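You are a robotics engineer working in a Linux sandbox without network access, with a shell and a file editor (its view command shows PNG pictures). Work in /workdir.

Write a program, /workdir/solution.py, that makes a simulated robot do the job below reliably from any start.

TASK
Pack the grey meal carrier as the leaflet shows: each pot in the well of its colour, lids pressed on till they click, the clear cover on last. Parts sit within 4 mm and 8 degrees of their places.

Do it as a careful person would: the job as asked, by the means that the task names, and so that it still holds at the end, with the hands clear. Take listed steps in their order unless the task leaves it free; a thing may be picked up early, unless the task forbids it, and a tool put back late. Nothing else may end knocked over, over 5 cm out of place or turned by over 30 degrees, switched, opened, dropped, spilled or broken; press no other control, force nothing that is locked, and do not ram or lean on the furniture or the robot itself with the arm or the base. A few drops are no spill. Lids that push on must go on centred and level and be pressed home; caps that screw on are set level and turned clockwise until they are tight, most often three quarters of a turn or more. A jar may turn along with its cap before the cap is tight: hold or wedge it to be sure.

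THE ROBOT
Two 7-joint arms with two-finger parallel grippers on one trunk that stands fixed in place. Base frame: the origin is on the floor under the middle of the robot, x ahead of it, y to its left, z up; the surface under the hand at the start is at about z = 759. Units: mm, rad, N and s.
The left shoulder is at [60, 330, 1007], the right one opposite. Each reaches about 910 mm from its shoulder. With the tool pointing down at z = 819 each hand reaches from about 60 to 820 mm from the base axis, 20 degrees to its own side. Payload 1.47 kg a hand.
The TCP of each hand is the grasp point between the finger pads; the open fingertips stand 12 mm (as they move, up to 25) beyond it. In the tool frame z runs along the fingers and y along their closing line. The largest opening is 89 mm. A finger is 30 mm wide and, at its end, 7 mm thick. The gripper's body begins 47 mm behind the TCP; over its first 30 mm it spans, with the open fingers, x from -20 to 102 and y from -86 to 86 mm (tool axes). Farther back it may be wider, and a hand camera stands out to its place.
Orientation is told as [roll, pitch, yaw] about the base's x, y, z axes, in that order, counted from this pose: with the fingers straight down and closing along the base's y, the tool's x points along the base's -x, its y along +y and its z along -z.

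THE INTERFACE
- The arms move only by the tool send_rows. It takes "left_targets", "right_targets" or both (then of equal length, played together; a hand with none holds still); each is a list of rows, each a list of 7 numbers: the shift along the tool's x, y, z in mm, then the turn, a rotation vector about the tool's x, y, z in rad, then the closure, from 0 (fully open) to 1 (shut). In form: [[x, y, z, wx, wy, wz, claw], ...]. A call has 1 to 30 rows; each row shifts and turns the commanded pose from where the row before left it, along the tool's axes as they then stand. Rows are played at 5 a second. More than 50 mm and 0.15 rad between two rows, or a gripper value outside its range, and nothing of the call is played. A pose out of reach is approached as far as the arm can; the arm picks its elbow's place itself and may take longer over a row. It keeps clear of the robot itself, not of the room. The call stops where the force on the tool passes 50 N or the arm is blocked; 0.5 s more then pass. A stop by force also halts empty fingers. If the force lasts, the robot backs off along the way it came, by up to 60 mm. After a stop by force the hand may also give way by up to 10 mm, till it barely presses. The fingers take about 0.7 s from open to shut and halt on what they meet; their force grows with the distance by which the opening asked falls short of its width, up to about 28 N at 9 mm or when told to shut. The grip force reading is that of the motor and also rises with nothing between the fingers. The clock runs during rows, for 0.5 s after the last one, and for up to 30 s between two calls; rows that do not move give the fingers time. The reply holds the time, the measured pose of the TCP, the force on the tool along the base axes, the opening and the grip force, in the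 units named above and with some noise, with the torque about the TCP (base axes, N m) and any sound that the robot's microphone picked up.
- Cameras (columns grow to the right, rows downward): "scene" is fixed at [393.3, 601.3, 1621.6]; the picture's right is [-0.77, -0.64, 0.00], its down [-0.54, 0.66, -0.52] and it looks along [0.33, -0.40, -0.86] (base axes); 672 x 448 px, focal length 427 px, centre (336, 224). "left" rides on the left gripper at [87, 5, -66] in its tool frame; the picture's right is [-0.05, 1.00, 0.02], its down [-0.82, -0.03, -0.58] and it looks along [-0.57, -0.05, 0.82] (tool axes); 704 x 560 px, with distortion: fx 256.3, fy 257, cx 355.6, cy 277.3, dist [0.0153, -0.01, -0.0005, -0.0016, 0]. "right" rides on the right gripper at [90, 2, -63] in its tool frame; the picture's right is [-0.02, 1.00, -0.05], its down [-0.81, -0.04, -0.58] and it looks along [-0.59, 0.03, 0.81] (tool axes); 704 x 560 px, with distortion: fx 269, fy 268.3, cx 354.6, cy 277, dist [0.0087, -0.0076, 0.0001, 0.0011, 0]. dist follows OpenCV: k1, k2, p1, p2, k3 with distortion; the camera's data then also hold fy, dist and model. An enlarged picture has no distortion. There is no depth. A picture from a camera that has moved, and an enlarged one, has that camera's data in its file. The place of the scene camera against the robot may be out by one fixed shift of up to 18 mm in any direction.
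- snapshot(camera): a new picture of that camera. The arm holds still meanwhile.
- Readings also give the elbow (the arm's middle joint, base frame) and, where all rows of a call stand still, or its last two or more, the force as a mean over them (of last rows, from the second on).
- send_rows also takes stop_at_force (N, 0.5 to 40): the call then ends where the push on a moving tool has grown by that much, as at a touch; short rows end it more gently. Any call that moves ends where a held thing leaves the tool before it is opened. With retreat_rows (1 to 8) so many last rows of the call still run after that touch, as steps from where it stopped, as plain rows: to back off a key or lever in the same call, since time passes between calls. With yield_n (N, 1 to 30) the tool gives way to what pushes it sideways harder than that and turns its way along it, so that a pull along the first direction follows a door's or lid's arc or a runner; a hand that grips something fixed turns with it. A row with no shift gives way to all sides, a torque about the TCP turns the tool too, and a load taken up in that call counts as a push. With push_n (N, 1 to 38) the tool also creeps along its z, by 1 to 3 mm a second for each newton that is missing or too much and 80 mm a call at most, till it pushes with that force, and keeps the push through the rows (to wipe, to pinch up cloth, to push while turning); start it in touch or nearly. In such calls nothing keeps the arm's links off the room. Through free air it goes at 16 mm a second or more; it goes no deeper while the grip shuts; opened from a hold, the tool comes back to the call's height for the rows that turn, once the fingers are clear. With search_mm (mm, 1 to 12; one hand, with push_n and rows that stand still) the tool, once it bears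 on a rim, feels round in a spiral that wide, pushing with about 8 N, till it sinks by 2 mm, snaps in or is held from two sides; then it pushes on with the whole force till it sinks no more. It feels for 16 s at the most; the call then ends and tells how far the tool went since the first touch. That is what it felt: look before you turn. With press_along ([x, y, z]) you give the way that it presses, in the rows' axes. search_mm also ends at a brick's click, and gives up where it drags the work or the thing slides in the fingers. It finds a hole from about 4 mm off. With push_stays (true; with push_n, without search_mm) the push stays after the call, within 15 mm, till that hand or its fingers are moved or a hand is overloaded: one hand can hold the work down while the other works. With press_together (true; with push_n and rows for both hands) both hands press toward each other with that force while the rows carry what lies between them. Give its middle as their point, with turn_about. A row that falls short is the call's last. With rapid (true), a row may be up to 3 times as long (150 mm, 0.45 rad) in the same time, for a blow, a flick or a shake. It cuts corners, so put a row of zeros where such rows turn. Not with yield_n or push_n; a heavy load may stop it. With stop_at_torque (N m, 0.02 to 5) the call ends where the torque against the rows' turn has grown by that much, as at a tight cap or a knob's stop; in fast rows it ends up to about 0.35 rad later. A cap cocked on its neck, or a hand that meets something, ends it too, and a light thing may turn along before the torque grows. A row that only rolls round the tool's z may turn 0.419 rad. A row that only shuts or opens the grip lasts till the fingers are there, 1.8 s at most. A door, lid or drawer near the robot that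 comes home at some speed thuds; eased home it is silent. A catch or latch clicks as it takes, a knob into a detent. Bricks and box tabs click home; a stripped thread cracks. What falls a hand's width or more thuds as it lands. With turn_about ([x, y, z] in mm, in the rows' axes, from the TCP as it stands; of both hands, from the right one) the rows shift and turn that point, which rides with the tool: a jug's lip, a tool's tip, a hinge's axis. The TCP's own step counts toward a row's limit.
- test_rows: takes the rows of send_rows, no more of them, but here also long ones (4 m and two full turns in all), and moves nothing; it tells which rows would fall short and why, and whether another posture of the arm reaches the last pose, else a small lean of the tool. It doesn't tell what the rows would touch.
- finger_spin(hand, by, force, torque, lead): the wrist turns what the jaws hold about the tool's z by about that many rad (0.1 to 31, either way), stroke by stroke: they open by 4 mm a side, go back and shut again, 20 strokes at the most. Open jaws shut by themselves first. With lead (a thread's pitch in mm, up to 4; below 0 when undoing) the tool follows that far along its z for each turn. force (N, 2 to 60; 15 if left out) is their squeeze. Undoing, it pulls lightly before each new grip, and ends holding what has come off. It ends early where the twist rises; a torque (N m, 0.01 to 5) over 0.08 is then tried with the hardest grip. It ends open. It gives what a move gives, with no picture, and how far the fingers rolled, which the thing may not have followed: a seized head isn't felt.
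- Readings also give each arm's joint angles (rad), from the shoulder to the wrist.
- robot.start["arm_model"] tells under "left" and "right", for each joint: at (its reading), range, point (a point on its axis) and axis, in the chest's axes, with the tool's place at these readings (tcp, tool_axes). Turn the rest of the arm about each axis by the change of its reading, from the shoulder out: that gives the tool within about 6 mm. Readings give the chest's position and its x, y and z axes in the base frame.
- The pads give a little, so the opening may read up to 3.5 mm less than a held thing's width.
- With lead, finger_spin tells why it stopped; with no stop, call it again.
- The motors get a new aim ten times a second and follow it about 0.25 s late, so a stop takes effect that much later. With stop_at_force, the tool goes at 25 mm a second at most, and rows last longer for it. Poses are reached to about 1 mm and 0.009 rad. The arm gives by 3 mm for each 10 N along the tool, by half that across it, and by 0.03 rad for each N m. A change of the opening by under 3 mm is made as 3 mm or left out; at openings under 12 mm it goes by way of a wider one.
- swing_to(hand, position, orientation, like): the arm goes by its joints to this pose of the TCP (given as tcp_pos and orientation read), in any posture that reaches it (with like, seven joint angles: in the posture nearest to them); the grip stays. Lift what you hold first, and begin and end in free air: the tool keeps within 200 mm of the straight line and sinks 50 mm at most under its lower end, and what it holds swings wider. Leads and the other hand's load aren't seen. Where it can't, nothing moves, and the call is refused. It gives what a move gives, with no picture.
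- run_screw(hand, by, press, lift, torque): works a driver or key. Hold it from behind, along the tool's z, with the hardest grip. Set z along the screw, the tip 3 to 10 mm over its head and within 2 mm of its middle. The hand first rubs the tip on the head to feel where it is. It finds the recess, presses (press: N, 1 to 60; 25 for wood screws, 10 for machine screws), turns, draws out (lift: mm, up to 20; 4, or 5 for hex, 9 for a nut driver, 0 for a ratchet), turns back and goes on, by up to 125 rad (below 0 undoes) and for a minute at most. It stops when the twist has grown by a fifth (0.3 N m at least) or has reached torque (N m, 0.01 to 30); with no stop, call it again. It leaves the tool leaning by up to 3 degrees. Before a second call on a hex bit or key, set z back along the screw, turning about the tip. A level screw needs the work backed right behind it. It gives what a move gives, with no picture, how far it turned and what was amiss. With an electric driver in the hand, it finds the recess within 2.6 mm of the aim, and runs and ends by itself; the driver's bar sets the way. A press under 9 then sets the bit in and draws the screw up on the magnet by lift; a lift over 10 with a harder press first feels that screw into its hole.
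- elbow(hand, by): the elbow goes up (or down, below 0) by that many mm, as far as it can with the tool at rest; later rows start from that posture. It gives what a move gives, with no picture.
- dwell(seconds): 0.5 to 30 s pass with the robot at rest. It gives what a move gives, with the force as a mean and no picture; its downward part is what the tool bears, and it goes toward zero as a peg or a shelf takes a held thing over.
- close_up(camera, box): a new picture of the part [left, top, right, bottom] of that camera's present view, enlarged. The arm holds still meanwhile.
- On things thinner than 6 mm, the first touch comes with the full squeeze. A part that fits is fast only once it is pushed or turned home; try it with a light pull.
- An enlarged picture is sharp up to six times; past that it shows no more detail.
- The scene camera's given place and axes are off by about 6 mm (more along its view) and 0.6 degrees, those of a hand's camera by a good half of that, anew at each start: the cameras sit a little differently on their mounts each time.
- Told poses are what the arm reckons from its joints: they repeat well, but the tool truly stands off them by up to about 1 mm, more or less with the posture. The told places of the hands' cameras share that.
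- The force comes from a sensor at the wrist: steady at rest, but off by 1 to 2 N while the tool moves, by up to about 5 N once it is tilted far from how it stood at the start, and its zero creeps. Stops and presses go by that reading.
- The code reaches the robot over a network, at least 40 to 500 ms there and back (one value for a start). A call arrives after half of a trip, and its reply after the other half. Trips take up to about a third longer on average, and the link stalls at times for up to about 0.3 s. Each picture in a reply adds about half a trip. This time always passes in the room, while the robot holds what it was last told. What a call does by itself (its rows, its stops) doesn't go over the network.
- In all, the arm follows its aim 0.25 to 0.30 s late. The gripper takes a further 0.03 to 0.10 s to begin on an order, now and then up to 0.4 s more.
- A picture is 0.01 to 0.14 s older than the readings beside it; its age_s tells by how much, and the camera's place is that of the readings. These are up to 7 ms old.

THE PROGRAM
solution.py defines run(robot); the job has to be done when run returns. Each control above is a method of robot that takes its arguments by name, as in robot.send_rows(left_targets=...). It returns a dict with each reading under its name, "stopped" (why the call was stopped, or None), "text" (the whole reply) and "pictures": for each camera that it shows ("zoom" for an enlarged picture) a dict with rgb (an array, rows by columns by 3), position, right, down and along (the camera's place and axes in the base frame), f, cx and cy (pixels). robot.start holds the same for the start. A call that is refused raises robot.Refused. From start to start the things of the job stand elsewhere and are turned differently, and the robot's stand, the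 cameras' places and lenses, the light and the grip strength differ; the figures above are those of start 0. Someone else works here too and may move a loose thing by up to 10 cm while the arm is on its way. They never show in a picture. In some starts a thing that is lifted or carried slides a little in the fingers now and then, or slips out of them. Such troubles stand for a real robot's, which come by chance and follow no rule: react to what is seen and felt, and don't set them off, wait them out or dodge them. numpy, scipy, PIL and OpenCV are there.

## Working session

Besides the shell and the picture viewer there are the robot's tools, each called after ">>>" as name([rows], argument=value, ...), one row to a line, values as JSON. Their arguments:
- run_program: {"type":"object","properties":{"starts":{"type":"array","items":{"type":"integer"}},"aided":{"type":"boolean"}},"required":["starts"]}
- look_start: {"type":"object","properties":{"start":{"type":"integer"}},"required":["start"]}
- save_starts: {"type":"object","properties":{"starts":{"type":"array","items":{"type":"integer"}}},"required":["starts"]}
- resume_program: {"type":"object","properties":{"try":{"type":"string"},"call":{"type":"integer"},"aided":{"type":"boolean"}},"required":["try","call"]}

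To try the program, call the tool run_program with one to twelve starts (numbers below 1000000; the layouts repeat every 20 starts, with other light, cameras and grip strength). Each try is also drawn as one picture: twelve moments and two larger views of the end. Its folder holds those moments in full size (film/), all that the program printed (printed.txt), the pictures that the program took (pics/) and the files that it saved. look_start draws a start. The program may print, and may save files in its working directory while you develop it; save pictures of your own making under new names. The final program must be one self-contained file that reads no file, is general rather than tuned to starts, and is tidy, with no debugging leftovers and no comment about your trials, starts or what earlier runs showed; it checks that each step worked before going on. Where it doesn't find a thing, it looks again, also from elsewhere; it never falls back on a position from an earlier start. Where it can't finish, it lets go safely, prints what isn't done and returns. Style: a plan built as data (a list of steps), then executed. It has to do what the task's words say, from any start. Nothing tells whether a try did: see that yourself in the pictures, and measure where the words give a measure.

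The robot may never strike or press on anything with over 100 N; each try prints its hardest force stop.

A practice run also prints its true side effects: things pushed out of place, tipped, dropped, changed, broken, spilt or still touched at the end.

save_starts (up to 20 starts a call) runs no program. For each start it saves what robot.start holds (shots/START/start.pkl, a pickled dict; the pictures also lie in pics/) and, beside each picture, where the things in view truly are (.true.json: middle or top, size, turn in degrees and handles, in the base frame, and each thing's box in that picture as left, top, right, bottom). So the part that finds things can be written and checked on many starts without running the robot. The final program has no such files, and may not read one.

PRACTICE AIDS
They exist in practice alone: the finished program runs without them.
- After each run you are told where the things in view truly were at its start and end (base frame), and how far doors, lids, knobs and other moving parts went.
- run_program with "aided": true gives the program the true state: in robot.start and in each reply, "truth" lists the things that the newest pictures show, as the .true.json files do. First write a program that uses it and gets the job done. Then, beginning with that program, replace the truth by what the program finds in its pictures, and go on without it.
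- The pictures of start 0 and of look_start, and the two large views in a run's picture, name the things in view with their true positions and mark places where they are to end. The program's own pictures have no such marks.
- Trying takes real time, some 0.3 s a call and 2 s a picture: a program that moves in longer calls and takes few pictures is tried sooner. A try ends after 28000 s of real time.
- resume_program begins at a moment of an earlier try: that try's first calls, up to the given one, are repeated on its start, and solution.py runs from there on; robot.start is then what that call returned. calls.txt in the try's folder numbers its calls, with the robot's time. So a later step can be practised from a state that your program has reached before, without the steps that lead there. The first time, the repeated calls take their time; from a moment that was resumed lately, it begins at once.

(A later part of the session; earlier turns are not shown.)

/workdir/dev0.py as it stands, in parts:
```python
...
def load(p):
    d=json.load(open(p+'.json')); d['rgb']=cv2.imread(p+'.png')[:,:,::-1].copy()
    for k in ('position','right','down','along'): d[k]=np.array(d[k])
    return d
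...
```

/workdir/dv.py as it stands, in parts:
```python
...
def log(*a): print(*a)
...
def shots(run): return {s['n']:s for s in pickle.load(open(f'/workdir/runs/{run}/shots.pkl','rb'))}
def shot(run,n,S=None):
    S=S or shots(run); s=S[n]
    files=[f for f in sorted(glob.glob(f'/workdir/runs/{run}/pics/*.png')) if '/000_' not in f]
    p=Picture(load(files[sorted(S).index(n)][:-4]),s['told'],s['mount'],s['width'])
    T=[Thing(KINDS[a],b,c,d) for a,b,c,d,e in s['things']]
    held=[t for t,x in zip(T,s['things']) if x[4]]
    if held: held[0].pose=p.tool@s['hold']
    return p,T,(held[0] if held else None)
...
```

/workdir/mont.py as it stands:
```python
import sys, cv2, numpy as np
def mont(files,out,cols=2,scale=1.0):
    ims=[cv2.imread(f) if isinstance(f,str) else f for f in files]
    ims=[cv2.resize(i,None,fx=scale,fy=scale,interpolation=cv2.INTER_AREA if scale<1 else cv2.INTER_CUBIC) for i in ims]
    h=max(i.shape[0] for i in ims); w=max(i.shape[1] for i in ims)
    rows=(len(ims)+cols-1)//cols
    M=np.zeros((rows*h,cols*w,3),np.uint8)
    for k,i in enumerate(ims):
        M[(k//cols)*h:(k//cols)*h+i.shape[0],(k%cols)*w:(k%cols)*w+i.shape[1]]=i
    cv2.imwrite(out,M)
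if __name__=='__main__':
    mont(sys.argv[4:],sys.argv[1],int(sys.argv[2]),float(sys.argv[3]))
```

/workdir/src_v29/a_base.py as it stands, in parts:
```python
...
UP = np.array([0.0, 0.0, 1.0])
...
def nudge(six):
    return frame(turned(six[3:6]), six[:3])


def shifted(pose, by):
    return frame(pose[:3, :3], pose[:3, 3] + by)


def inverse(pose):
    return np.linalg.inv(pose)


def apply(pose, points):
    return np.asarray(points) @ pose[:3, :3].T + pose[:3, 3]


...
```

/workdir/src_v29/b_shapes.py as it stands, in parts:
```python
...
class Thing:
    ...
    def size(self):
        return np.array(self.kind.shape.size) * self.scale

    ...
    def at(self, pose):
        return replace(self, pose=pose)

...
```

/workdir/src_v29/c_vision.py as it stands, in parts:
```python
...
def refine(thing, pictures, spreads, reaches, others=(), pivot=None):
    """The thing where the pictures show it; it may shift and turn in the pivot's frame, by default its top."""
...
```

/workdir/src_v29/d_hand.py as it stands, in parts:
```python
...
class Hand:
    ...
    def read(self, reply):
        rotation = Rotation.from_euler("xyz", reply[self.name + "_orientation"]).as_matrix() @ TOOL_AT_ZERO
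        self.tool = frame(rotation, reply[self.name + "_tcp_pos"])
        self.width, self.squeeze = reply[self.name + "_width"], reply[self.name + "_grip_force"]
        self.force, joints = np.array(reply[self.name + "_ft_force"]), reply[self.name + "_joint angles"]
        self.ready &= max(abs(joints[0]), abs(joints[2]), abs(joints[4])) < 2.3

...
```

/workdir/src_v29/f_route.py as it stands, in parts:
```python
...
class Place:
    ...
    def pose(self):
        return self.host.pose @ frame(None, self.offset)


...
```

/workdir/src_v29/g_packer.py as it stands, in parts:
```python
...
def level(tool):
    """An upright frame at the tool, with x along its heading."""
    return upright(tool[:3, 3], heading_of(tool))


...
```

```bash
cd /workdir && cat dv.py v.py src/z_dev.py g.sh; ls; cat t29.py
```

```text
import pickle, glob, json, sys, time, types
exec(''.join(open(f).read() for f in sorted(glob.glob('/workdir/src/[a-h]_*.py'))))
from mont import mont
from dev0 import load
np.set_printoptions(suppress=True,linewidth=200,precision=2)
def log(*a): print(*a)
KINDS={k.name:k for k in (CARRIER,*LOOSE)}
def shots(run): return {s['n']:s for s in pickle.load(open(f'/workdir/runs/{run}/shots.pkl','rb'))}
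def shot(run,n,S=None):
    S=S or shots(run); s=S[n]
    files=[f for f in sorted(glob.glob(f'/workdir/runs/{run}/pics/*.png')) if '/000_' not in f]
    p=Picture(load(files[sorted(S).index(n)][:-4]),s['told'],s['mount'],s['width'])
    T=[Thing(KINDS[a],b,c,d) for a,b,c,d,e in s['things']]
    held=[t for t,x in zip(T,s['things']) if x[4]]
    if held: held[0].pose=p.tool@s['hold']
    return p,T,(held[0] if held else None)
def draw(p,things=(),k=1):
    im=cv2.resize(np.clip(p.rgb,0,255).astype(np.uint8)[:,:,::-1],None,fx=k,fy=k,interpolation=cv2.INTER_CUBIC)
    for t in things:
        e=t.kind.shape.edges(apply(inverse(t.pose),p.camera[:3,3]),t.scale); P=apply(t.pose,e.points)
        ok=(p.sample(p.free,p.project(P))>2)&~p.hidden(P,[o for o in things if o is not t and o.kind is not COVER])
        for q in p.project(P[ok]): cv2.circle(im,tuple(np.round((q+.5)*k-.5).astype(int)),1 if k>1.4 else 0,(255,0,255),-1)
    return im
def crop(im,c,w,h):
    M=np.float32([[1,0,w/2-c[0]],[0,1,h/2-c[1]]]); return cv2.warpAffine(im,M,(w,h))
if __name__=='__main__':
    run=sys.argv[1]; k=float(sys.argv[2]); w,h=map(int,sys.argv[3].split('x')); ims=[]
    for n in sys.argv[4:]:
        p,T,held=shot(run,int(n)); ims.append(crop(draw(p,T,k),np.array([352,280])*k,w,h))
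    mont(ims,'tmp/a.png',min(len(ims),max(1,1600//w)),1)
from dv import *
k=float(sys.argv[1]); w,h=map(int,sys.argv[2].split('x')); cy=int(sys.argv[3]); ims=[]
for a in sys.argv[4:]:
    run,n=a.split(':'); r,s=run.split('_'); p,T,held=shot(f'{int(r):03d}_start{s}',int(n)); ims.append(crop(draw(p,T,k),np.array([352,cy])*k,w,h))
mont(ims,'tmp/a.png',min(len(ims),max(1,1600//w)),1)


import pickle, time
def log(*a):
    def f(x):
        if isinstance(x, (float, np.floating)): return '%.2f' % x
        if isinstance(x, np.ndarray): return '[' + ' '.join('%.1f' % v for v in x.ravel()) + ']'
        return str(x)
    LOG.write(' '.join(f(x) for x in a) + '\n'); LOG.flush()
NAMES={'cold pack':'cold pack','juice':'apple juice brick','oatcakes':'oatcake packet','lid':'portion lid','cover':'carrier cover','carrier':'meal carrier'}
def truth(t):
    c=apply(t.pose,t.size*UP/2); L=[x for x in (SHOTS[-1]['truth'] or []) if x['name']==NAMES.get(t.kind.name,'portion pot')]
    return min(L,key=lambda x:np.linalg.norm(c-x['centre'])) if L else None
def err(t):
    x=truth(t)
    if not x: return ''
    e=apply(t.pose,t.size*UP/2)-x['centre']; y='' if t.kind.shape.is_round else ' y%.1f'%math.degrees(wrap(yaw_of(t.pose)-math.radians(x['yaw']),math.pi))
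    return '<%.1f %.1f %.1f%s t%d>'%(*e,y,x['tilt'])
KNOWN = ('clock', 'left_', 'right_', 'chest', 'left joints', 'right joints')
JM = {}
class Spy:
    def __init__(self, robot): self.robot = robot; self.start = robot.start; self.Refused = robot.Refused; self.n = 0
    def __getattr__(self, name):
        def call(**k):
            r = getattr(self.robot, name)(**k); self.n += 1
            extra = [l for l in r['text'].split('\n') if not l.startswith(KNOWN)] if name != 'snapshot' else []
            extra = [l.replace('the force on the tool changed by as much as was asked; the commanded pose now lies on the row\'s line, as far along as the tool got', 'touch') for l in extra]
            for h in HANDS:
                if h+'_joint angles' in r and self.n > 6: JM[h] = np.maximum(JM.get(h, 0), np.abs(r[h+'_joint angles']))
            if extra: log('   #%d' % self.n, name, r.get('clock'), extra)
            if name == 'snapshot':
                LOG.write('#%d ' % self.n)
                p = PACKER[0]; h = p.hands[HANDS.index(k['camera'])]
                SHOTS.append(dict(n=self.n, hand=h.name, told=h.told_mount, mount=h.mount, width=h.width, hold=h.hold if h.load is not None else None,
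                                  things=[(t.kind.name, t.pose.copy(), t.scale, t.packed, t is h.load) for t in p.things], truth=r.get('truth')))
                pickle.dump(SHOTS, open('shots.pkl', 'wb'))
            return r
        return call
_run, _init, PACKER, SHOTS = run, Packer.__init__, [], []
def init(self, robot): _init(self, robot); PACKER.append(self)
Packer.__init__ = init
def run(robot):
    global LOG
    LOG = open('log.txt', 'w'); t0 = time.time()
    try: _run(Spy(robot))
    except Exception:
        import traceback; log(traceback.format_exc()); print('EXC', traceback.format_exc().strip().split('\n')[-1])
    log('JOINTS', *JM.values()); log('real', time.time() - t0, 'cpu', time.process_time())

DROP = float('DROPRATE')
if DROP:
    _follow, DROPPED = Hand.follow, set()
    def follow(self, poses):
        global RNG
        RNG = globals().get('RNG') or np.random.default_rng(int(time.time()))
        t = self.load
        if t is not None and len(poses) > 4 and id(t) not in DROPPED:
            DROPPED.add(id(t))
            if RNG.random() < DROP:
                k = int(RNG.integers(1, len(poses) - 1)); up = RNG.uniform(0, 25); self.load = None
                w = self.asked; rows = []
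                for i, pose in enumerate(poses[:k + 2]):
                    pose = shifted(pose, up * min(1, (i + 1) / 2) * UP); step, self.aim = inverse(self.aim) @ pose, pose
                    rows.append([*step[:3, 3].tolist(), *rotvec_of(step[:3, :3]).tolist(), float(1 - (w if i < k else self.width + 5) / WIDEST)])
                self.order(self.robot.send_rows, **{self.name + "_targets": rows}); self.asked = self.width; self.aim = self.tool
                t.pose = self.tool @ self.hold; log('TESTDROP', k, len(poses))
                raise Slipped(t)
        _follow(self, poses)
    Hand.follow = follow

if 'SHIFTTEST' == 'on':
    _check, COUNT = Packer.check_grip, []
    def check_grip(self, hand):
        _check(self, hand)
        if hand.load.kind not in COUNT and hand.load.kind in (COLD_PACK, POTS[2], LID, COVER):
            COUNT.append(hand.load.kind); log('TESTDROP belief shifted'); self.note_carrier(self.carrier.pose @ upright((55 * (-1) ** len(COUNT), -30, 0), 0.15))
    Packer.check_grip = check_grip

if 'AIMTEST' == 'on':
    _ease, DONE = Hand.ease_in, []
    def ease_in(self, tool, depth, step):
        a = np.random.uniform(0, 6.3); off = np.array([math.cos(a), math.sin(a), 0]) * (2.3 if self.load.kind in PACKETS else 5)
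        k = self.load.kind; DONE.append(k)
        if DONE.count(k) > 1 + (k is COVER): off *= 0
        if k is COVER and DONE.count(k) == 1: off *= 1.4
        log('TESTDROP aim', k.name, off); self.move(shifted(self.aim, off))
        if k is COVER and DONE.count(k) == 1:
            self.touch_down(shifted(tool, off), 11, 14); return True
        return _ease(self, shifted(tool, off), depth, step)
    Hand.ease_in = ease_in
#!/bin/bash
for r in runs/$1_*; do echo "## $r"; grep -E 'TROUBLE|EDGED|caught|JAM|SLIP|MOVED|ASIDE|RIGHTING|make_out|CLICK False|TESTDROP|CHANGED|JOINTS|missed|Trace|Error' $r/log.txt | sed -E 's/array\(//g; s/np\.float(64|32)//g; s/[()]//g; s/ +/ /g; s/(#[0-9]+ )+(#[0-9]+ )/\2/; s/ slipped from the fingers/ slipped/' | cut -c1-170; done
__pycache__
build.sh
dev0.py
dev1.py
dv.py
ed.py
g.sh
mont.py
pics
runs
shots
solution.py
src
src_v14
src_v16
src_v18
src_v19
src_v29
start0
t1.py
t10.py
t11.py
t12.py
t13.py
t14.py
t15.py
t16.py
t17.py
t18.py
t19.py
t2.py
t20.py
t21.py
t22.py
t23.py
t24.py
t25.py
t26.py
t27.py
t28.py
t29.py
t3.py
t30.py
t4.py
t5.py
t6.py
t7.py
t8.py
t9.py
tmp
unused.py
v.py
from dv import *
out={}
for d in sorted(sum((glob.glob(f'runs/{p}_*') for p in sys.argv[1:]),[])):
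    run=d[5:]; S=shots(run); import re
    txt=open(d+'/log.txt').read()
    for sec in txt.split('===== ')[1:]:
        name=re.split(' into| onto',sec)[0]
        if name=='lid': continue
        m=re.findall(r'#(\d+) carrier[^\n]*\ninspect',sec)
        if not m: continue
        p,T,_=shot(run,int(m[-1]),S); t=next(t for t in T if t.kind.name==name)
        others=[] if name=='cover' else [o for o in T if o is not t]
        seen,r=track(t,p,(2.5,2.5,2.5,0.02,0.02,0.03),jumps_around(3.0),others)
        top=t.size*UP; off=apply(seen.pose,top)-apply(t.pose,top)
        out.setdefault(name.split()[-1],[]).append((run[:3]+run[9:],r.agreeing,np.linalg.norm(off[:2]),off[2],np.linalg.norm((seen.position-t.position)[:2])))
for k,v in out.items():
    a=np.array([x[1:] for x in v if not (k=='cover' and x[0][:3]=='023')]); print(k,len(a),a.min(0),a.max(0))
print([(x[0],np.round(x[1:],2).tolist()) for x in out['cover'] if x[0][:3]=='023'])
```

```bash
cd /workdir && cat src/a_base.py src/d_hand.py
```

```text
import math
from contextlib import suppress
from dataclasses import dataclass, replace
from functools import cache
from itertools import product

import cv2
import numpy as np
from scipy.ndimage import maximum_filter1d, uniform_filter
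from scipy.optimize import linear_sum_assignment
from scipy.spatial.transform import Rotation

HANDS = ("left", "right")
UP = np.array([0.0, 0.0, 1.0])
TOOL_AT_ZERO = np.diag([-1.0, 1.0, -1.0])
WIDEST = 88.7


class Trouble(Exception):
    """A step did not work out."""


# ---------------------------------------------------------------- frames

def frame(rotation=None, position=(0, 0, 0)):
    result = np.eye(4)
    if rotation is not None:
        result[:3, :3] = rotation
    result[:3, 3] = position
    return result


def turned(rotvec):
    return cv2.Rodrigues(np.asarray(rotvec, float))[0]


def rotvec_of(rotation):
    return Rotation.from_matrix(rotation).as_rotvec()


def upright(position, yaw=0.0):
    return frame(turned([0, 0, yaw]), position)


def nudge(six):
    return frame(turned(six[3:6]), six[:3])


def shifted(pose, by):
    return frame(pose[:3, :3], pose[:3, 3] + by)


def inverse(pose):
    return np.linalg.inv(pose)


def apply(pose, points):
    return np.asarray(points) @ pose[:3, :3].T + pose[:3, 3]


def yaw_of(pose):
    return math.atan2(pose[1, 0], pose[0, 0])


def wrap(angle, period=2 * math.pi):
    return (angle + period / 2) % period - period / 2


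def jumps_around(step):
    """No shift, then a step to each side, then to each corner."""
    return sorted((step * np.array([x, y, 0]) for x, y in product((0, -1, 1), repeat=2)), key=np.linalg.norm)


def tool_pose(position, heading, tilt):
    """Jaws closing level; the camera's side faces `heading` and the fingers lean that way by `tilt`."""
    ch, sh, ct, st = math.cos(heading), math.sin(heading), math.cos(tilt), math.sin(tilt)
    return frame([[ct * ch, sh, st * ch], [ct * sh, -ch, st * sh], [st, 0.0, -ct]], position)


def heading_of(tool):
    return math.atan2(tool[0, 1], -tool[1, 1])


def tilt_of(tool):
    return math.atan2(tool[2, 0], -tool[2, 2])


def fingertip(width):
    """How far the fingertips stand beyond the TCP: they swing on 55 mm links."""
    return math.sqrt(55.0 ** 2 - (width / 2 - 8.9) ** 2) - 30.0


# ---------------------------------------------------------------- the arms

class Arm:
    """Kinematics of one arm, from the model that the robot tells."""

    def __init__(self, model, chest):
        self.zero = np.array(model["at"])
        self.limits = np.array(model["range"]) + [0.06, -0.06]
        self.points = apply(chest, model["point"])
        self.axes = np.array(model["axis"]) @ chest[:3, :3].T
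        self.axes /= np.linalg.norm(self.axes, axis=1, keepdims=True)
        axes = Rotation.from_matrix(np.array(model["tool_axes"]).T).as_matrix()
        self.tool = chest @ frame(axes, model["tcp"])
        self.shoulder, elbow, wrist = self.points[[0, 3, 4]]
        self.span = np.linalg.norm(elbow - self.shoulder) + np.linalg.norm(wrist - elbow)
        offset = apply(inverse(self.tool), wrist)
        self.wrist_back, self.wrist_aside = -offset[2], math.hypot(*offset[:2])

    def forward(self, joints):
        carried, points, axes = np.eye(4), [], []
        for point, axis, change in zip(self.points, self.axes, np.asarray(joints) - self.zero):
            points.append(apply(carried, point))
            axes.append(carried[:3, :3] @ axis)
            rotation = turned(axis * change)
            carried = carried @ frame(rotation, point - rotation @ point)
        return carried @ self.tool, np.array(points), np.array(axes)

    def bearing(self, position):
        return math.atan2(position[1] - self.shoulder[1], position[0] - self.shoulder[0])

    def wrist(self, tool):
        """Where the wrist stands when it is nearest to the shoulder."""
        behind = tool[:3, 3] - self.wrist_back * tool[:3, 2]
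        across = self.shoulder - behind
        across = across - tool[:3, 2] * (across @ tool[:3, 2])
        return behind + self.wrist_aside * across / max(np.linalg.norm(across), 1e-6)

    def spare_reach(self, tool):
        return self.span - np.linalg.norm(self.wrist(tool) - self.shoulder)

    def posture(self, tool):
        """Elbow-up joint angles for a pose of the tool, or None."""
        bearing = self.bearing(tool[:3, 3])
        spin = wrap(heading_of(tool) - bearing)
        joints = np.array([bearing * self.axes[0, 2], 0.3, 0.0, 1.5, 0.0, 1.2 - tilt_of(tool),
                           -spin * (self.axes[6] @ self.tool[:3, 2])])
        for _ in range(120):
            pose, points, axes = self.forward(joints)
            error = np.r_[tool[:3, 3] - pose[:3, 3], 300 * rotvec_of(tool[:3, :3] @ pose[:3, :3].T)]
            if np.linalg.norm(error) < 0.5:
                return joints
            slopes = np.vstack([np.cross(axes, pose[:3, 3] - points).T, 300 * axes.T])
            change = slopes.T @ np.linalg.solve(slopes @ slopes.T + 100 * np.eye(6), error)
            joints = np.clip(joints + change * min(1.0, 0.25 / np.abs(change).max()), *self.limits.T)
        return None


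# ---------------------------------------------------------------- the hands

MOST_ROWS = 30
GIVE, SPLAY = 0.7, 0.18  # mm for each newton that an outstretched arm gives upward and outward


class Slipped(Trouble):
    """A held thing has left the fingers."""

    def __init__(self, thing):
        super().__init__(f"the {thing.kind.name} slipped from the fingers")
        self.thing = thing


class Hand:
    """One arm with its gripper and camera.

    `hold` is the pose of its load in the tool frame; it is `ready` while the arm is in its working posture."""

    def __init__(self, robot, name):
        start = robot.start
        self.robot, self.name = robot, name
        self.arm = Arm(start["arm_model"][name], frame(np.array(start["chest axes"]).T, start["chest position"]))
        self.ready = self.clicked = False
        self.read(start)
        self.aim, self.asked = self.tool, WIDEST
        self.mount = self.told_mount = inverse(self.tool) @ Picture.told_pose(start["pictures"][name])
        self.load = self.hold = self.origin = None

    def read(self, reply):
        rotation = Rotation.from_euler("xyz", reply[self.name + "_orientation"]).as_matrix() @ TOOL_AT_ZERO
        self.tool = frame(rotation, reply[self.name + "_tcp_pos"])
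        self.width, self.squeeze = reply[self.name + "_width"], reply[self.name + "_grip_force"]
        self.force, joints = np.array(reply[self.name + "_ft_force"]), reply[self.name + "_joint angles"]
        self.ready &= max(abs(joints[0]), abs(joints[2]), abs(joints[4])) < 2.3

    def order(self, control, **arguments):
        try:
            reply = control(**arguments)
        except self.robot.Refused as refusal:
            self.aim = self.tool
            raise Trouble(f"a move of the {self.name} hand was refused ({refusal})") from refusal
        self.read(reply)
        return reply

    def look(self):
        data = self.robot.snapshot(camera=self.name)["pictures"][self.name]
        return Picture(data, self.told_mount, self.mount, self.width)

    def swing(self, goal):
        """Go by the joints into the elbow-up posture in which all the work is done."""
        orientation = Rotation.from_matrix(goal[:3, :3] @ TOOL_AT_ZERO).as_euler("xyz")
        self.order(self.robot.swing_to, hand=self.name, position=goal[:3, 3].tolist(),
                   orientation=orientation.tolist(), like=self.arm.posture(goal).tolist())
        self.aim, self.ready = self.tool, True

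    def send(self, poses, **options):
        """Lead the tool through the poses and return the reply."""
        rows, closure = [], float(np.clip(1 - self.asked / WIDEST, 0, 1))
        for pose in poses:
            step, self.aim = inverse(self.aim) @ pose, pose
            rows.append([*step[:3, 3].tolist(), *rotvec_of(step[:3, :3]).tolist(), closure])
        reply = self.order(self.robot.send_rows, **{self.name + "_targets": rows}, **options)
        self.clicked |= any(word in reply["text"] for word in ("snap", "click"))
        off = inverse(self.aim) @ self.tool
        trust = 1.0 if reply["stopped"] or np.linalg.norm(off[:3, 3]) > 2.0 else 0.3
        self.aim = self.aim @ nudge(trust * np.r_[off[:3, 3], rotvec_of(off[:3, :3])])
        if self.load is not None:
            self.load.pose = self.tool @ self.hold
            if self.squeeze < 2.5 or "left the tool" in (reply["stopped"] or ""):
                lost, self.load = self.load, None
                raise Slipped(lost)
        return reply

    def spin(self, tool):
        """How far the tool's heading is turned from the way that the arm reaches out."""
        return wrap(heading_of(tool) - self.arm.bearing(tool[:3, 3]))

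    def path(self, start, goal, stride):
        """Poses on the straight way to the goal; the tool turns about the vertical, so that a load stays upright."""
        turn = self.spin(goal) + self.arm.bearing(goal[:3, 3]) - self.spin(start) - self.arm.bearing(start[:3, 3])
        lean = rotvec_of(start[:3, :3].T @ turned(-turn * UP) @ goal[:3, :3])
        shift = goal[:3, 3] - start[:3, 3]
        count = math.ceil(max(np.linalg.norm(shift) / stride, (abs(turn) + np.linalg.norm(lean)) / 0.12, 1))
        return [frame(turned(share * turn * UP) @ start[:3, :3] @ turned(share * lean), start[:3, 3] + share * shift)
                for share in np.linspace(0, 1, min(count, MOST_ROWS) + 1)[1:]]

    def drawn_in(self, way):
        """The way, drawn toward the shoulder wherever between its ends the arm would not reach it."""
        def draw_in(pose):
            inward = turned(self.arm.bearing(pose[:3, 3]) * UP) @ [-4, 0, 0]
            shifts = (shifted(pose, steps * inward) for steps in range(80))
            return next((near for near in shifts if self.arm.spare_reach(near) > 4), pose)

        return [way[0], *map(draw_in, way[1:-1]), way[-1]]

    def move(self, goal, stride=35.0):
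        self.follow(self.path(self.aim, goal, stride))

    def follow(self, way):
        """Go through poses in free air."""
        poses = []
        for start, goal in zip([self.aim, *way], way):
            poses += self.path(start, goal, 45.0) if np.linalg.norm((goal - start)[:3, 3]) > 45 else [goal]
        for first in range(0, len(poses), MOST_ROWS):
            part = poses[first:first + MOST_ROWS]
            reply = self.send(part)
            if reply["stopped"] or np.linalg.norm(self.tool[:3, 3] - part[-1][:3, 3]) > 8:
                raise Trouble(f"the {self.name} hand did not get through ({reply['stopped'] or 'it fell short'})")

    def lower(self, goal, force, stride=1.6):
        """Go straight to the goal, slowly; tell whether the tool touched something on the way."""
        return bool(self.send(self.path(self.aim, goal, stride), stop_at_force=force)["stopped"])

    def touch_down(self, tool, beyond, slowly=6.0):
        """Go down to the tool's pose and beyond until something bears the load; tell how far above the pose that is."""
        if self.aim[2, 3] < tool[2, 3] + slowly + 4 or not self.lower(shifted(tool, slowly * UP), 5.0, 5.0):
            self.lower(shifted(tool, -beyond * UP), 5.0)
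        return self.tool[2, 3] - tool[2, 3]

    def ease_in(self, tool, depth, step):
        """Lower the load this deep past a rim, trying a step to each side if it catches; tell whether it got home."""
        height, home = self.touch_down(tool, 11, depth + 6), depth / 2 - 1.7
        log('seat', height, self.tool[:3, 3] - tool[:3, 3], self.force)  #DEV
        for aside in jumps_around(step)[1:]:
            if home < height < depth + 4:
                beside = shifted(tool, self.load.pose[:3, :3] @ aside)
                self.follow([shifted(pose, (depth + 5) * UP) for pose in (tool, beside, beside)])
                height = self.touch_down(beside, 11, depth + 6)
                log('EDGED', height, self.tool[:3, 3] - tool[:3, 3], self.force)  #DEV
        return -10.5 < height <= home

    def press(self, force):
        """Push straight down with this force, and ease off again."""
        bearing, unloaded = self.arm.bearing(self.aim[:3, 3]), self.force[2]
        splay = SPLAY * force * np.array([math.cos(bearing), math.sin(bearing), 0])
        self.send([shifted(self.aim, -splay * min(row / 3, 1)) for row in range(1, 11)], push_n=force,
                  press_along=(-self.aim[2, :3]).tolist())
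        log('   pressed', force, self.tool[:3, 3], self.force, self.width, self.clicked)  #DEV
        for share in (1, 0, 0):
            if self.force[2] > unloaded + 2 or share:
                eased = shifted(self.aim, share * splay + GIVE * max(self.force[2] - unloaded, 0) * UP)
                self.send(self.path(self.aim, eased, 6.0))
                log('   eased', self.tool[:3, 3], self.force, self.width)  #DEV
        self.aim = self.tool

    def set_jaws(self, opening):
        self.asked = opening
        self.send([self.aim])

    def let_go(self, opening):
        self.load = None
        self.set_jaws(opening)
```

```bash
cd /workdir && cat t30.py; grep -hE '(^| )hold ' runs/029_*/log.txt | wc -l; for r in runs/02[1579]_* runs/026_*; do grep -E '(^| )hold ' $r/log.txt | sed -E 's/(#[0-9]+ )+(#[0-9]+ )/\2/' | awk -v r=$r '{ if ($3<0.9 || /CHANGED/) print substr(r,6), $0}' ; done | cut -c1-140 | head -80
```

```text
from t12 import *
from dv import shot
P=world(13)
def scene(n):
    p,T,_=shot('026_start53',n); P.things=T; P.carrier=T[0]; t=T[1]; t.home=upright([603.6,219.9,P.floor],math.radians(-7)); return t
if __name__=='__main__':
  t=scene(57); t0=time.time(); c=P.planner(t).righting(t); print(time.time()-t0,c.hand.name,c.cost,c.goal[:3,3]); h=c.hand
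  h.aim=t.pose@c.grip; h.load=t; h.hold=inverse(c.grip); h.width=58
  h.move=lambda *a:None
  def follow(way):
    for w in way: print(w[:3,3],w[:3,2],'spare %.0f spin %.1f'%(h.arm.spare_reach(w),h.spin(w)),h.arm.posture(w))
  h.follow=follow; P.convey(h,c.goal@c.grip)
224
021_start40 #73 hold 0.89 37.18  [-0.1 -0.1 0.3] 0.13 <0.6 -0.4 -0.2 t0> <0.6 -0.4 0.1 t0>
021_start40 #88 hold 0.79 57.94 CHANGED [-0.4 1.0 -0.9] 0.74 <0.1 -0.7 0.1 t0> <-0.0 0.0 -0.8 t0>
021_start41 #30 hold 0.86 49.86  [0.2 -0.1 0.3] 0.01 <0.6 0.5 1.2 y0.0 t0> <0.8 0.5 1.5 y0.0 t0>
021_start41 #44 hold 0.88 55.33  [-0.0 -0.0 -0.6] -0.28 <0.3 1.3 0.4 t0> <0.1 1.3 -0.3 t0>
021_start41 #88 hold 0.83 38.97  [-0.0 0.1 0.3] 0.09 <0.5 0.2 0.8 t0> <0.5 0.3 1.1 t0>
021_start41 #237 hold 0.96 42.39 CHANGED [0.9 -0.1 0.7] -0.64 <0.2 0.8 0.9 y0.3 t0> <0.8 0.7 1.6 y0.3 t0>
021_start41 #251 hold 1.00 48.09 CHANGED [0.4 1.9 -6.5] 1.13 <-0.6 0.1 5.2 y-0.1 t0> <-0.2 1.3 -1.3 y-0.1 t0>
021_start42 #58 hold 0.89 42.56  [0.0 0.1 -0.0] 0.07 <0.6 -0.3 0.7 t1> <0.7 -0.3 0.7 t1>
021_start42 #73 hold 0.82 39.79  [0.0 0.2 -0.3] 0.02 <0.2 -0.3 0.3 t0> <0.3 -0.1 0.1 t0>
021_start42 #87 hold 0.85 33.99  [-0.0 -0.0 0.1] 0.24 <-0.5 0.5 0.3 t0> <-0.4 0.6 0.4 t0>
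021_start43 #107 hold 0.85 37.90 CHANGED [-0.3 -0.5 1.2] 0.44 <-0.2 -0.0 -1.4 t0> <-0.4 -0.4 -0.2 t0>
021_start44 #44 hold 0.94 57.47 CHANGED [-0.0 1.0 -0.6] 0.74 <-1.0 -1.4 -1.1 t0> <-0.9 -0.7 -1.7 t0>
021_start44 #103 hold 0.73 40.37  [-0.1 0.1 -0.0] 0.18 <-0.2 -0.1 -0.5 t0> <-0.2 -0.0 -0.5 t0>
021_start44 #212 hold 0.60 38.60  [0.0 0.0 0.2] -0.05 <-1.9 -0.1 -2.4 y-0.3 t11> <-1.9 -0.1 -2.2 y-0.3 t11>
021_start44 #219 hold 0.96 39.11 CHANGED [2.5 -0.4 5.0] -2.34 <-1.1 -0.2 -3.8 y0.0 t6> <0.4 -0.4 1.3 y0.0 t6>
021_start45 #121 hold 0.89 34.87  [-0.1 -0.2 -0.1] 0.11 <2.3 1.2 -1.3 t0> <2.3 1.1 -1.4 t0>
021_start45 #217 hold 1.00 39.20 CHANGED [0.0 -0.9 0.6] -0.76 <-0.4 1.2 -1.4 y0.1 t0> <-0.3 0.7 -0.8 y0.1 t0>
021_start45 #232 hold 0.97 37.38 CHANGED [0.8 0.0 0.8] -0.65 <3.0 0.0 -1.6 y-0.5 t0> <3.5 0.0 -0.8 y-0.4 t0>
021_start46 #88 hold 0.94 57.68 CHANGED [-0.8 0.2 -1.0] 0.10 <-0.2 0.2 0.5 t0> <-1.0 0.3 -0.5 t0>
021_start47 #44 hold 0.81 56.72 CHANGED [-0.4 -0.4 -1.1] 0.57 <0.7 0.8 1.9 t0> <0.5 0.5 0.8 t0>
021_start47 #58 hold 0.92 58.69 CHANGED [-0.6 0.0 -1.3] 0.38 <0.3 0.7 1.5 t0> <-0.1 0.7 0.2 t0>
021_start47 #73 hold 0.87 38.50  [-0.1 -0.1 -0.4] 0.11 <-0.3 1.7 1.2 t0> <-0.4 1.6 0.8 t0>
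021_start47 #102 hold 0.84 56.52  [-0.0 -0.0 -0.2] -0.15 <0.4 -0.3 1.8 t0> <0.3 -0.4 1.6 t0>
021_start49 #74 hold 0.88 56.43  [0.3 -0.1 0.2] -0.00 <-0.4 -0.1 0.1 t0> <-0.2 -0.2 0.3 t0>
021_start49 #103 hold 0.83 48.06  [0.0 0.0 -0.0] -0.07 <0.8 -0.7 0.8 t0> <0.8 -0.7 0.8 t0>
021_start49 #222 hold 0.91 44.21 CHANGED [1.2 -0.3 0.9] -0.82 <-0.2 0.9 0.3 y-0.8 t1> <0.7 0.6 1.1 y-0.8 t1>
025_start44 #103 hold 0.70 39.27  [-0.1 -0.1 0.0] 0.20 <0.3 0.0 -0.2 t0> <0.3 -0.1 -0.2 t0>
025_start51 #59 hold 0.87 52.93  [-0.1 -0.1 0.2] 0.14 <-0.9 0.5 0.7 t0> <-0.9 0.4 0.9 t0>
025_start51 #105 hold 0.95 37.00 CHANGED [0.2 0.0 1.2] 0.14 <-0.8 1.2 -0.2 t0> <-0.6 1.2 1.0 t0>
025_start51 #120 hold 0.89 58.50 CHANGED [-0.1 -0.3 -1.5] -0.12 <-0.1 0.4 0.3 t0> <-0.3 0.2 -1.3 t0>
025_start52 #30 hold 0.85 49.16  [0.2 -0.1 0.2] -0.36 <0.0 -0.5 1.5 y-0.1 t0> <0.1 -0.6 1.7 y-0.2 t0>
025_start52 #59 hold 0.94 54.24 CHANGED [-1.2 -0.5 -0.6] 0.78 <1.4 0.1 1.3 t0> <0.5 -0.2 0.7 t0>
025_start52 #89 hold 0.71 41.17  [0.1 0.0 -0.4] -0.10 <-0.6 0.3 1.3 t0> <-0.6 0.3 0.9 t0>
025_start52 #103 hold 0.75 36.00  [0.3 0.2 -0.2] 0.03 <-0.7 0.5 2.1 t0> <-0.4 0.7 1.9 t0>
025_start52 #139 hold 0.78 54.38  [-0.7 -0.6 -0.4] 0.66 <0.9 -0.9 0.9 t0> <0.5 -1.3 0.5 t0>
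027_start53 #106 hold 0.88 54.06  [0.2 -0.0 -0.0] -0.16 <-0.0 0.1 -1.0 t0> <0.1 0.1 -1.1 t0>
027_start53 #121 hold 1.00 37.92 CHANGED [-0.9 -0.7 0.5] 0.24 <0.6 0.7 -0.1 t2> <-0.3 0.1 0.4 t2>
027_start53 #196 hold 0.75 50.88 CHANGED [1.4 -0.6 -2.6] -1.24 <-0.6 -0.0 3.7 t2> <0.7 -0.6 1.1 t2>
027_start56 #82 hold 0.98 51.05 CHANGED [-0.4 0.3 0.8] 0.54 <-0.4 -1.4 -0.9 y0.2 t0> <-0.6 -1.3 -0.1 y0.2 t0>
027_start56 #129 hold 0.98 52.24 CHANGED [-0.1 0.1 -4.1] 0.08 <1.0 -1.2 4.3 y0.5 t2> <0.9 -1.1 0.1 y0.6 t2>
027_start56 #157 hold 0.88 56.64  [0.2 0.1 -1.1] -0.20 <-0.8 -1.7 1.0 t0> <-0.7 -1.6 -0.1 t0>
027_start56 #250 hold 0.75 47.78  [-0.0 -0.2 -0.2] 0.01 <-0.3 -0.4 0.4 t1> <-0.4 -0.6 0.3 t1>
027_start56 #269 hold 0.88 48.79  [-0.3 -0.0 -0.2] 0.14 <0.6 -0.7 0.7 t0> <0.3 -0.7 0.5 t0>
027_start57 #89 hold 0.88 32.93  [-0.1 0.0 0.2] 0.30 <0.6 0.8 1.5 t0> <0.6 0.8 1.7 t0>
027_start58 #30 hold 1.00 46.19 CHANGED [0.7 -0.1 0.6] -0.41 <0.2 -0.4 0.0 y0.3 t0> <0.7 -0.6 0.7 y0.3 t0>
027_start58 #44 hold 0.88 56.29  [0.1 -0.0 -0.5] -0.33 <-0.8 0.4 -0.8 t0> <-0.8 0.3 -1.3 t0>
027_start58 #59 hold 0.51 52.73 CHANGED [1.2 1.8 -17.3] -1.46 <-1.2 -1.4 7.1 t8> <-0.4 -0.2 -10.2 t8>
027_start58 #118 hold 0.95 57.77 CHANGED [-0.6 0.8 -0.8] 0.55 <-0.0 -0.6 0.6 t0> <-0.5 -0.0 -0.2 t0>
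027_start58 #192 hold 0.86 49.65  [-0.2 0.3 -0.7] -0.00 <0.1 -0.6 0.3 t0> <-0.1 -0.4 -0.4 t0>
027_start58 #261 hold 0.97 44.03 CHANGED [0.2 -0.1 -3.3] -0.18 <0.3 -0.1 3.9 y0.1 t1> <0.4 -0.1 0.6 y0.1 t1>
027_start59 #74 hold 0.84 41.21  [0.0 0.0 0.1] 0.05 <0.1 0.1 0.1 t0> <0.1 0.1 0.2 t0>
027_start59 #89 hold 0.94 35.72 CHANGED [-0.2 -0.0 -0.6] -0.65 <-1.0 -0.1 0.2 t1> <-1.4 -0.3 -0.4 t1>
027_start59 #218 hold 0.98 49.42 CHANGED [0.3 0.3 -3.1] -0.11 <-0.7 -0.0 5.0 t4> <-0.3 0.3 1.9 t4>
027_start59 #251 hold 0.87 42.32  [0.5 0.0 0.4] -0.32 <0.1 -0.5 1.0 y-0.6 t0> <0.4 -0.4 1.4 y-0.6 t0>
029_start53 #79 hold 0.95 56.18 CHANGED [-0.7 0.5 -1.0] 0.55 <0.2 0.3 -0.8 t0> <-0.3 0.7 -1.8 t0>
029_start53 #163 hold 0.84 54.98  [-0.2 0.1 -0.1] 0.17 <0.4 0.1 -0.9 t0> <0.2 0.2 -1.1 t0>
029_start53 #213 hold 0.79 49.11  [-0.0 -0.9 -0.2] -0.39 <-0.2 0.6 -0.9 t0> <-0.2 -0.2 -1.1 t0>
029_start53 #216 hold 0.78 49.10  [0.9 -0.3 -0.0] -0.47 <-0.9 0.0 -0.2 t0> <-0.0 -0.2 -0.2 t0>
029_start56 #61 hold 0.98 57.42 CHANGED [-2.6 1.6 -1.1] 1.59 <1.3 -2.0 0.9 t0> <-0.6 -0.8 -0.2 t0>
029_start56 #80 hold 0.89 40.00  [-0.0 -0.0 0.1] 0.05 <0.1 -0.9 -0.2 t0> <0.1 -1.0 -0.0 t0>
029_start56 #111 hold 0.88 54.20 CHANGED [-0.6 0.2 -1.2] -0.11 <0.3 -0.6 0.7 t0> <-0.3 -0.4 -0.6 t0>
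029_start60 #32 hold 1.00 46.06 CHANGED [0.2 -0.1 -2.2] -0.14 <0.1 0.2 3.1 y0.4 t0> <0.2 0.1 0.9 y0.4 t0>
029_start60 #95 hold 0.77 58.85 CHANGED [-1.2 0.9 -1.0] 0.73 <0.4 0.0 -0.6 t0> <-0.5 0.7 -1.5 t0>
029_start60 #112 hold 0.89 34.96  [0.0 0.0 0.4] 0.14 <0.0 0.0 -0.3 t0> <0.1 0.1 0.1 t0>
029_start60 #115 hold 0.86 34.96  [-0.0 -0.1 0.6] 0.15 <-0.4 0.2 -0.6 t0> <-0.3 0.2 0.0 t0>
029_start60 #129 hold 0.62 57.01 CHANGED [-2.5 1.8 0.1] 1.99 <2.1 -0.5 -0.0 t0> <0.3 0.7 0.1 t0>
029_start60 #132 hold 0.87 57.03  [-0.3 -0.7 -0.5] 0.08 <-0.4 0.6 -0.7 t2> <-0.7 -0.1 -1.2 t2>
029_start60 #250 hold 0.89 41.12 CHANGED [0.6 -0.6 0.7] -0.63 <-0.7 0.5 -0.4 y-0.1 t0> <-0.3 0.1 0.2 y-0.1 t0>
029_start61 #45 hold 0.88 54.46  [-0.0 0.0 -0.1] 0.02 <-1.3 -0.2 -1.2 t0> <-1.3 -0.2 -1.3 t0>
029_start61 #48 hold 0.88 55.38  [-0.1 -0.0 -0.5] -0.13 <-1.5 -1.1 -2.0 t0> <-1.6 -1.1 -2.6 t0>
029_start61 #64 hold 0.85 54.39  [0.2 -0.2 0.8] 0.13 <-1.3 -1.0 -2.1 t0> <-1.1 -1.3 -1.3 t0>
029_start61 #199 hold 0.94 63.94 CHANGED [0.2 0.2 1.1] -0.11 <0.5 0.2 -0.9 y0.6 t0> <0.7 0.4 0.2 y0.6 t0>
029_start61 #202 hold 0.68 64.94  [-0.4 -0.3 0.1] 0.13 <0.2 1.2 1.0 y3.4 t0> <-0.1 0.9 1.0 y3.3 t0>
029_start61 #216 hold 0.89 39.50 CHANGED [-1.4 0.2 -26.3] 0.97 <0.7 -0.1 28.2 y0.2 t2> <-0.2 -0.0 1.9 y0.1 t2>
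029_start61 #272 hold 0.92 44.45 CHANGED [0.6 -0.0 -1.8] -0.45 <-0.5 -0.1 2.2 y-0.2 t0> <-0.1 -0.1 0.3 y-0.2 t0>
029_start62 #267 hold 0.95 41.80 CHANGED [0.9 -0.3 0.7] -0.67 <-0.7 0.5 0.4 y-0.3 t0> <-0.1 0.3 1.1 y-0.3 t0>
029_start63 #32 hold 0.87 45.22 CHANGED [1.6 -0.0 1.0] -0.74 <0.7 0.5 4.1 y0.5 t0> <1.8 0.5 5.2 y0.5 t0>
029_start63 #38 hold 0.87 45.24  [-0.6 -0.0 -0.8] 0.20 <1.6 0.3 4.8 y-0.0 t1> <1.2 0.3 4.0 y-0.0 t1>
029_start63 #92 hold 0.88 33.96  [-0.0 0.1 -0.3] -0.08 <-0.1 -0.8 -0.5 t0> <-0.2 -0.6 -0.8 t0>
029_start63 #95 hold 0.83 33.97  [-0.1 0.1 0.4] 0.26 <1.3 -0.3 -0.2 t0> <1.2 -0.1 0.3 t0>
```

```bash
cd /workdir && export OMP_NUM_THREADS=1 && cat > t31.py <<'EOF'
from dv import *
import re
NAMES={'cold pack':'cold pack','juice':'apple juice brick','oatcakes':'oatcake packet','lid':'portion lid','cover':'carrier cover','carrier':'meal carrier'}
def err(t,truth):
    c=apply(t.pose,t.size*UP/2); L=[x for x in (truth or []) if x['name']==NAMES.get(t.kind.name,'portion pot')]
    if not L: return None
    x=min(L,key=lambda x:np.linalg.norm(c-x['centre'])); return c-x['centre'], x['tilt'], math.degrees(math.acos(min(1,t.pose[2,2])))
out=[]
for d in sorted(sum((glob.glob(f'runs/{p}_*') for p in sys.argv[1:]),[])):
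    run=d[5:]; S=shots(run); txt=open(d+'/log.txt').read()
    for n,a in re.findall(r'#(\d+) hold ([\d.]+)',txt):
        if float(a)>0.95: continue
        n=int(n); p,T,t=shot(run,n,S)
        if t is None or err(t,S[n]['truth']) is None: continue
        pv=level(p.tool); sp=(0.7,0.3,1.5,0.003,0.02,0.003)
        b,r=refine(t,[p],sp,(3,2,2),(),pv); H=[('base',0,r.agreeing,r.seen,*err(b,S[n]['truth']))]
        for tip in (0,-0.12,0.12):
            for down in np.arange(0,min(t.size[2],26),2.5):
                if tip and r.agreeing>0.85: continue
                g=t.at(pv@nudge([0,0,0,0,tip,0])@inverse(pv)@shifted(t.pose,-down*UP))
                s,q=refine(g,[p],sp,(7,5,3,2,2),(),pv); H.append((tip,down,q.agreeing,q.seen,*err(s,S[n]['truth'])))
        out.append((run,n,t.kind.name,H))
pickle.dump(out,open('tmp/hold.pkl','wb')); print(len(out))
EOF
time timeout 570 python t31.py 019 021 025 026 027 029
```

```text
Traceback (most recent call last):
  File "/workdir/t31.py", line 13, in <module>
    n=int(n); p,T,t=shot(run,n,S)
                    ~~~~^^^^^^^^^
  File "/workdir/dv.py", line 12, in shot
    p=Picture(load(files[sorted(S).index(n)][:-4]),s['told'],s['mount'],s['width'])
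                   ~~~~~^^^^^^^^^^^^^^^^^^^^
IndexError: list index out of range

real	0m9.359s
user	0m9.192s
sys	0m0.126s
```

```bash
cd /workdir && export OMP_NUM_THREADS=1; for r in runs/0{19,2[0-9]}_*; do echo -n "${r:5}:$(ls $r/pics/*.png 2>/dev/null| wc -l) "; done; echo; df -h /workdir | tail -1; python - <<'EOF'
import re
s=open('/workdir/t31.py').read()
s=s.replace("n=int(n); p,T,t=shot(run,n,S)","n=int(n)\n        try: p,T,t=shot(run,n,S)\n        except IndexError: continue")
open('/workdir/t31.py','w').write(s)
EOF
time timeout 570 python t31.py 021 025 026 027 029
```

```text
019_start22:83 019_start27:35 020_start27:1 021_start40:65 021_start41:71 021_start42:70 021_start43:67 021_start44:65 021_start45:77 021_start46:65 021_start47:63 021_start48:67 021_start49:63 022_start44:1 023_start44:0 023_start45:0 023_start50:0 024_start44:0 025_start44:0 025_start51:0 025_start52:0 026_start53:35 026_start54:92 026_start55:77 027_start53:69 027_start56:92 027_start57:68 027_start58:73 027_start59:69 028_start56:1 029_start53:88 029_start56:79 029_start60:79 029_start61:86 029_start62:87 029_start63:82 029_start64:75 029_start65:75 
/dev/vda        252G  3.4G   78G   5% /
209
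real	0m23.664s
user	0m23.466s
sys	0m0.178s
```

```bash
cd /workdir && cat > t32.py <<'EOF'
import pickle, numpy as np
np.set_printoptions(suppress=True,precision=1,linewidth=200)
out=pickle.load(open('tmp/hold.pkl','rb'))
def pick(H,thr,margin,tips):
    b=H[0]
    if b[2]<thr:
        c=max([h for h in H[1:] if tips or h[0]==0],key=lambda h:h[2])
        if c[2]>b[2]+margin: return c
    return b
for thr,margin,tips in [(0.85,0.1,0),(0.9,0.1,0),(0.9,0.1,1),(0.93,0.07,0),(0.93,0.07,1),(0.95,0.05,1)]:
    e=np.array([np.linalg.norm(pick(H,thr,margin,tips)[4]) for _,_,_,H in out])
    print(thr,margin,tips,e.mean().round(2),[(o[0][:3]+o[0][9:],o[1],o[2],round(x,1)) for o,x in zip(out,e.tolist()) if x>3])
for o in out:
    if (o[0],o[1]) in [('027_start58',59),('029_start63',32),('021_start44',212)]:
        print(o[:3],o[3][0]); 
        for h in sorted(o[3][1:],key=lambda h:-h[2])[:4]: print('  ',h)
EOF
python t32.py | sed 's/np.float64//g'
```

```text
0.85 0.1 0 1.28 [('02654', 138, 'green pot', 7.6), ('02654', 376, 'cover', 3.6), ('02757', 249, 'oatcakes', 3.2), ('02758', 59, 'blue pot', 10.2), ('02961', 48, 'green pot', 3.2), ('02963', 32, 'cold pack', 5.5), ('02963', 38, 'cold pack', 4.2), ('02964', 115, 'yellow pot', 7.5)]
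0.9 0.1 0 1.25 [('02654', 138, 'green pot', 7.6), ('02654', 376, 'cover', 3.6), ('02757', 249, 'oatcakes', 3.2), ('02758', 59, 'blue pot', 10.2), ('02961', 48, 'green pot', 3.2), ('02964', 115, 'yellow pot', 7.5)]
0.9 0.1 1 1.49 [('02144', 103, 'yellow pot', 16.4), ('02149', 103, 'blue pot', 6.4), ('02654', 376, 'cover', 3.6), ('02757', 249, 'oatcakes', 3.2), ('02961', 48, 'green pot', 3.2), ('02963', 126, 'yellow pot', 16.9), ('02964', 112, 'yellow pot', 15.6), ('02964', 115, 'yellow pot', 16.4), ('02965', 97, 'blue pot', 4.4)]
0.93 0.07 0 1.32 [('02142', 87, 'red pot', 7.0), ('02149', 103, 'blue pot', 6.9), ('02654', 138, 'green pot', 7.6), ('02654', 376, 'cover', 3.6), ('02757', 249, 'oatcakes', 3.2), ('02758', 59, 'blue pot', 10.2), ('02961', 48, 'green pot', 3.2), ('02964', 115, 'yellow pot', 7.5)]
0.93 0.07 1 1.61 [('02141', 88, 'yellow pot', 14.0), ('02142', 87, 'red pot', 7.0), ('02144', 103, 'yellow pot', 16.4), ('02149', 103, 'blue pot', 6.4), ('02654', 376, 'cover', 3.6), ('02757', 249, 'oatcakes', 3.2), ('02961', 48, 'green pot', 3.2), ('02963', 95, 'red pot', 3.3), ('02963', 126, 'yellow pot', 16.9), ('02964', 112, 'yellow pot', 15.6), ('02964', 115, 'yellow pot', 16.4), ('02965', 97, 'blue pot', 4.4)]
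0.95 0.05 1 1.63 [('02141', 88, 'yellow pot', 14.0), ('02142', 87, 'red pot', 7.0), ('02144', 103, 'yellow pot', 16.4), ('02149', 103, 'blue pot', 6.4), ('02654', 376, 'cover', 3.6), ('02757', 249, 'oatcakes', 3.2), ('02961', 48, 'green pot', 3.2), ('02963', 92, 'red pot', 4.1), ('02963', 95, 'red pot', 3.3), ('02963', 126, 'yellow pot', 16.9), ('02964', 112, 'yellow pot', 15.6), ('02964', 115, 'yellow pot', 16.4), ('02965', 97, 'blue pot', 4.4)]
('021_start44', 212, 'oatcakes') ('base', 0, (0.6013754811316752), (38.603755055326474), array([-1.9, -0.1, -2.2]), 11, 1.6852657157476567)
   (-0.12, (0.0), (0.9537802605946056), (40.204027826933356), array([ 1.1, -0.5,  1.5]), 11, 8.117377172488364)
   (-0.12, (2.5), (0.621842262549795), (40.30561782151378), array([ 0.7, -0.5, -3.6]), 11, 7.053025835918081)
   (0, (0.0), (0.6010578390697565), (38.60471051216269), array([-1.9, -0.1, -2.2]), 11, 1.6892742428697016)
   (0, (15.0), (0.5119411663434106), (42.12197868971379), array([ -0.2,  -0.3, -17.6]), 11, 3.0593624705489595)
('027_start58', 59, 'blue pot') ('base', 0, (0.3722450385004776), (47.9264078036007), array([-1.3, -1.6,  7.4]), 8, 0.16273272588082063)
   (-0.12, (12.5), (0.944347596775496), (56.73869305032332), array([ 0.2,  0.6, -0.4]), 8, 5.768161578779455)
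   (-0.12, (10.0), (0.9442146651695641), (56.754287297240964), array([ 0.2,  0.7, -0.1]), 8, 5.810038744076006)
   (-0.12, (7.5), (0.8974951661193751), (56.77989458839073), array([0.3, 0.8, 0.3]), 8, 5.855026306508348)
   (-0.12, (5.0), (0.861828440932209), (56.798011959785704), array([0.3, 0.9, 0.6]), 8, 5.910827301025696)
('029_start63', 32, 'cold pack') ('base', 0, (0.8739791460970969), (45.21994942267021), array([1.8, 0.5, 5.2]), 0, 0.8780515093561674)
   (0, (2.5), (1.0), (45.296880147127496), array([1. , 0.5, 0.4]), 0, 0.5832824149316411)
   (0, (7.5), (1.0), (46.50259972318334), array([ 1. ,  0.5, -0.1]), 0, 0.02343890332146309)
   (0, (5.0), (0.9999999999999999), (45.8977113468313), array([1. , 0.5, 0.2]), 0, 0.30396632903482285)
   (0, (0.0), (0.8741338468289006), (45.2200438781425), array([1.8, 0.5, 5.2]), 0, 0.8783884342225542)
```

```bash
cd /workdir && cat >> t32.py <<'EOF'
print()
f=lambda h:'%s %.0f a%.2f s%.0f e%.1f t%d/%d'%(h[0],h[1],h[2],h[3],np.linalg.norm(h[4]),h[6],h[5])
for o in out:
    H=o[3]; a=pick(H,0.9,0.1,0); b=pick(H,0.9,0.1,1)
    if a is not b or a is not H[0] : print(o[0][:3]+o[0][9:],o[1],o[2],'|',f(H[0]),'|',f(a),'|',f(b))
EOF
python t32.py | sed -n '/^$/,$p'
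```

```text
02144 103 yellow pot | base 0 a0.73 s40 e0.5 t0/0 | base 0 a0.73 s40 e0.5 t0/0 | 0.12 15 a0.96 s46 e16.4 t7/0
02144 212 oatcakes | base 0 a0.60 s39 e2.9 t1/11 | base 0 a0.60 s39 e2.9 t1/11 | -0.12 0 a0.95 s40 e2.0 t8/11
02149 74 yellow pot | base 0 a0.88 s56 e0.4 t0/0 | 0 2 a0.99 s58 e1.1 t1/0 | 0 2 a0.99 s58 e1.1 t1/0
02149 103 blue pot | base 0 a0.83 s48 e1.3 t0/0 | base 0 a0.83 s48 e1.3 t0/0 | 0.12 5 a0.93 s41 e6.4 t6/0
02654 138 green pot | base 0 a0.20 s58 e2.3 t0/7 | 0 10 a0.53 s62 e7.6 t0/7 | 0.12 2 a0.97 s58 e1.3 t6/7
02753 196 lid | base 0 a0.23 s47 e3.7 t0/2 | 0 0 a0.75 s51 e1.5 t1/2 | 0 0 a0.75 s51 e1.5 t1/2
02758 59 blue pot | base 0 a0.37 s48 e7.7 t0/8 | 0 18 a0.51 s53 e10.2 t1/8 | -0.12 12 a0.94 s57 e0.7 t5/8
02960 129 yellow pot | base 0 a0.44 s57 e1.9 t0/0 | 0 0 a0.62 s57 e0.8 t1/0 | 0.12 2 a0.72 s57 e2.2 t6/0
02961 216 juice | base 0 a0.06 s38 e28.2 t0/2 | 0 25 a0.89 s40 e1.9 t1/2 | 0 25 a0.89 s40 e1.9 t1/2
02963 32 cold pack | base 0 a0.87 s45 e5.5 t0/0 | 0 2 a1.00 s45 e1.2 t0/0 | 0 2 a1.00 s45 e1.2 t0/0
02963 38 cold pack | base 0 a0.87 s45 e4.2 t0/1 | 0 5 a1.00 s46 e0.8 t0/1 | 0 5 a1.00 s46 e0.8 t0/1
02963 109 red pot | base 0 a0.81 s56 e1.0 t0/0 | 0 2 a0.93 s56 e1.3 t0/0 | 0 2 a0.93 s56 e1.3 t0/0
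02963 126 yellow pot | base 0 a0.77 s37 e1.0 t0/0 | base 0 a0.77 s37 e1.0 t0/0 | 0.12 18 a1.00 s42 e16.9 t8/0
02964 95 green pot | base 0 a0.66 s57 e1.5 t0/0 | 0 5 a0.78 s57 e2.1 t0/0 | 0 5 a0.78 s57 e2.1 t0/0
02964 112 yellow pot | base 0 a0.69 s35 e0.3 t0/0 | base 0 a0.69 s35 e0.3 t0/0 | 0.12 18 a1.00 s42 e15.6 t7/0
02964 115 yellow pot | base 0 a0.63 s35 e0.5 t0/0 | 0 8 a0.82 s38 e7.5 t0/0 | 0.12 18 a1.00 s42 e16.4 t7/0
02965 45 red pot | base 0 a0.72 s56 e0.6 t0/0 | 0 2 a0.83 s56 e1.1 t1/0 | 0 2 a0.83 s56 e1.1 t1/0
02965 97 blue pot | base 0 a0.83 s35 e0.7 t0/0 | base 0 a0.83 s35 e0.7 t0/0 | 0.12 5 a1.00 s35 e4.4 t7/0
```

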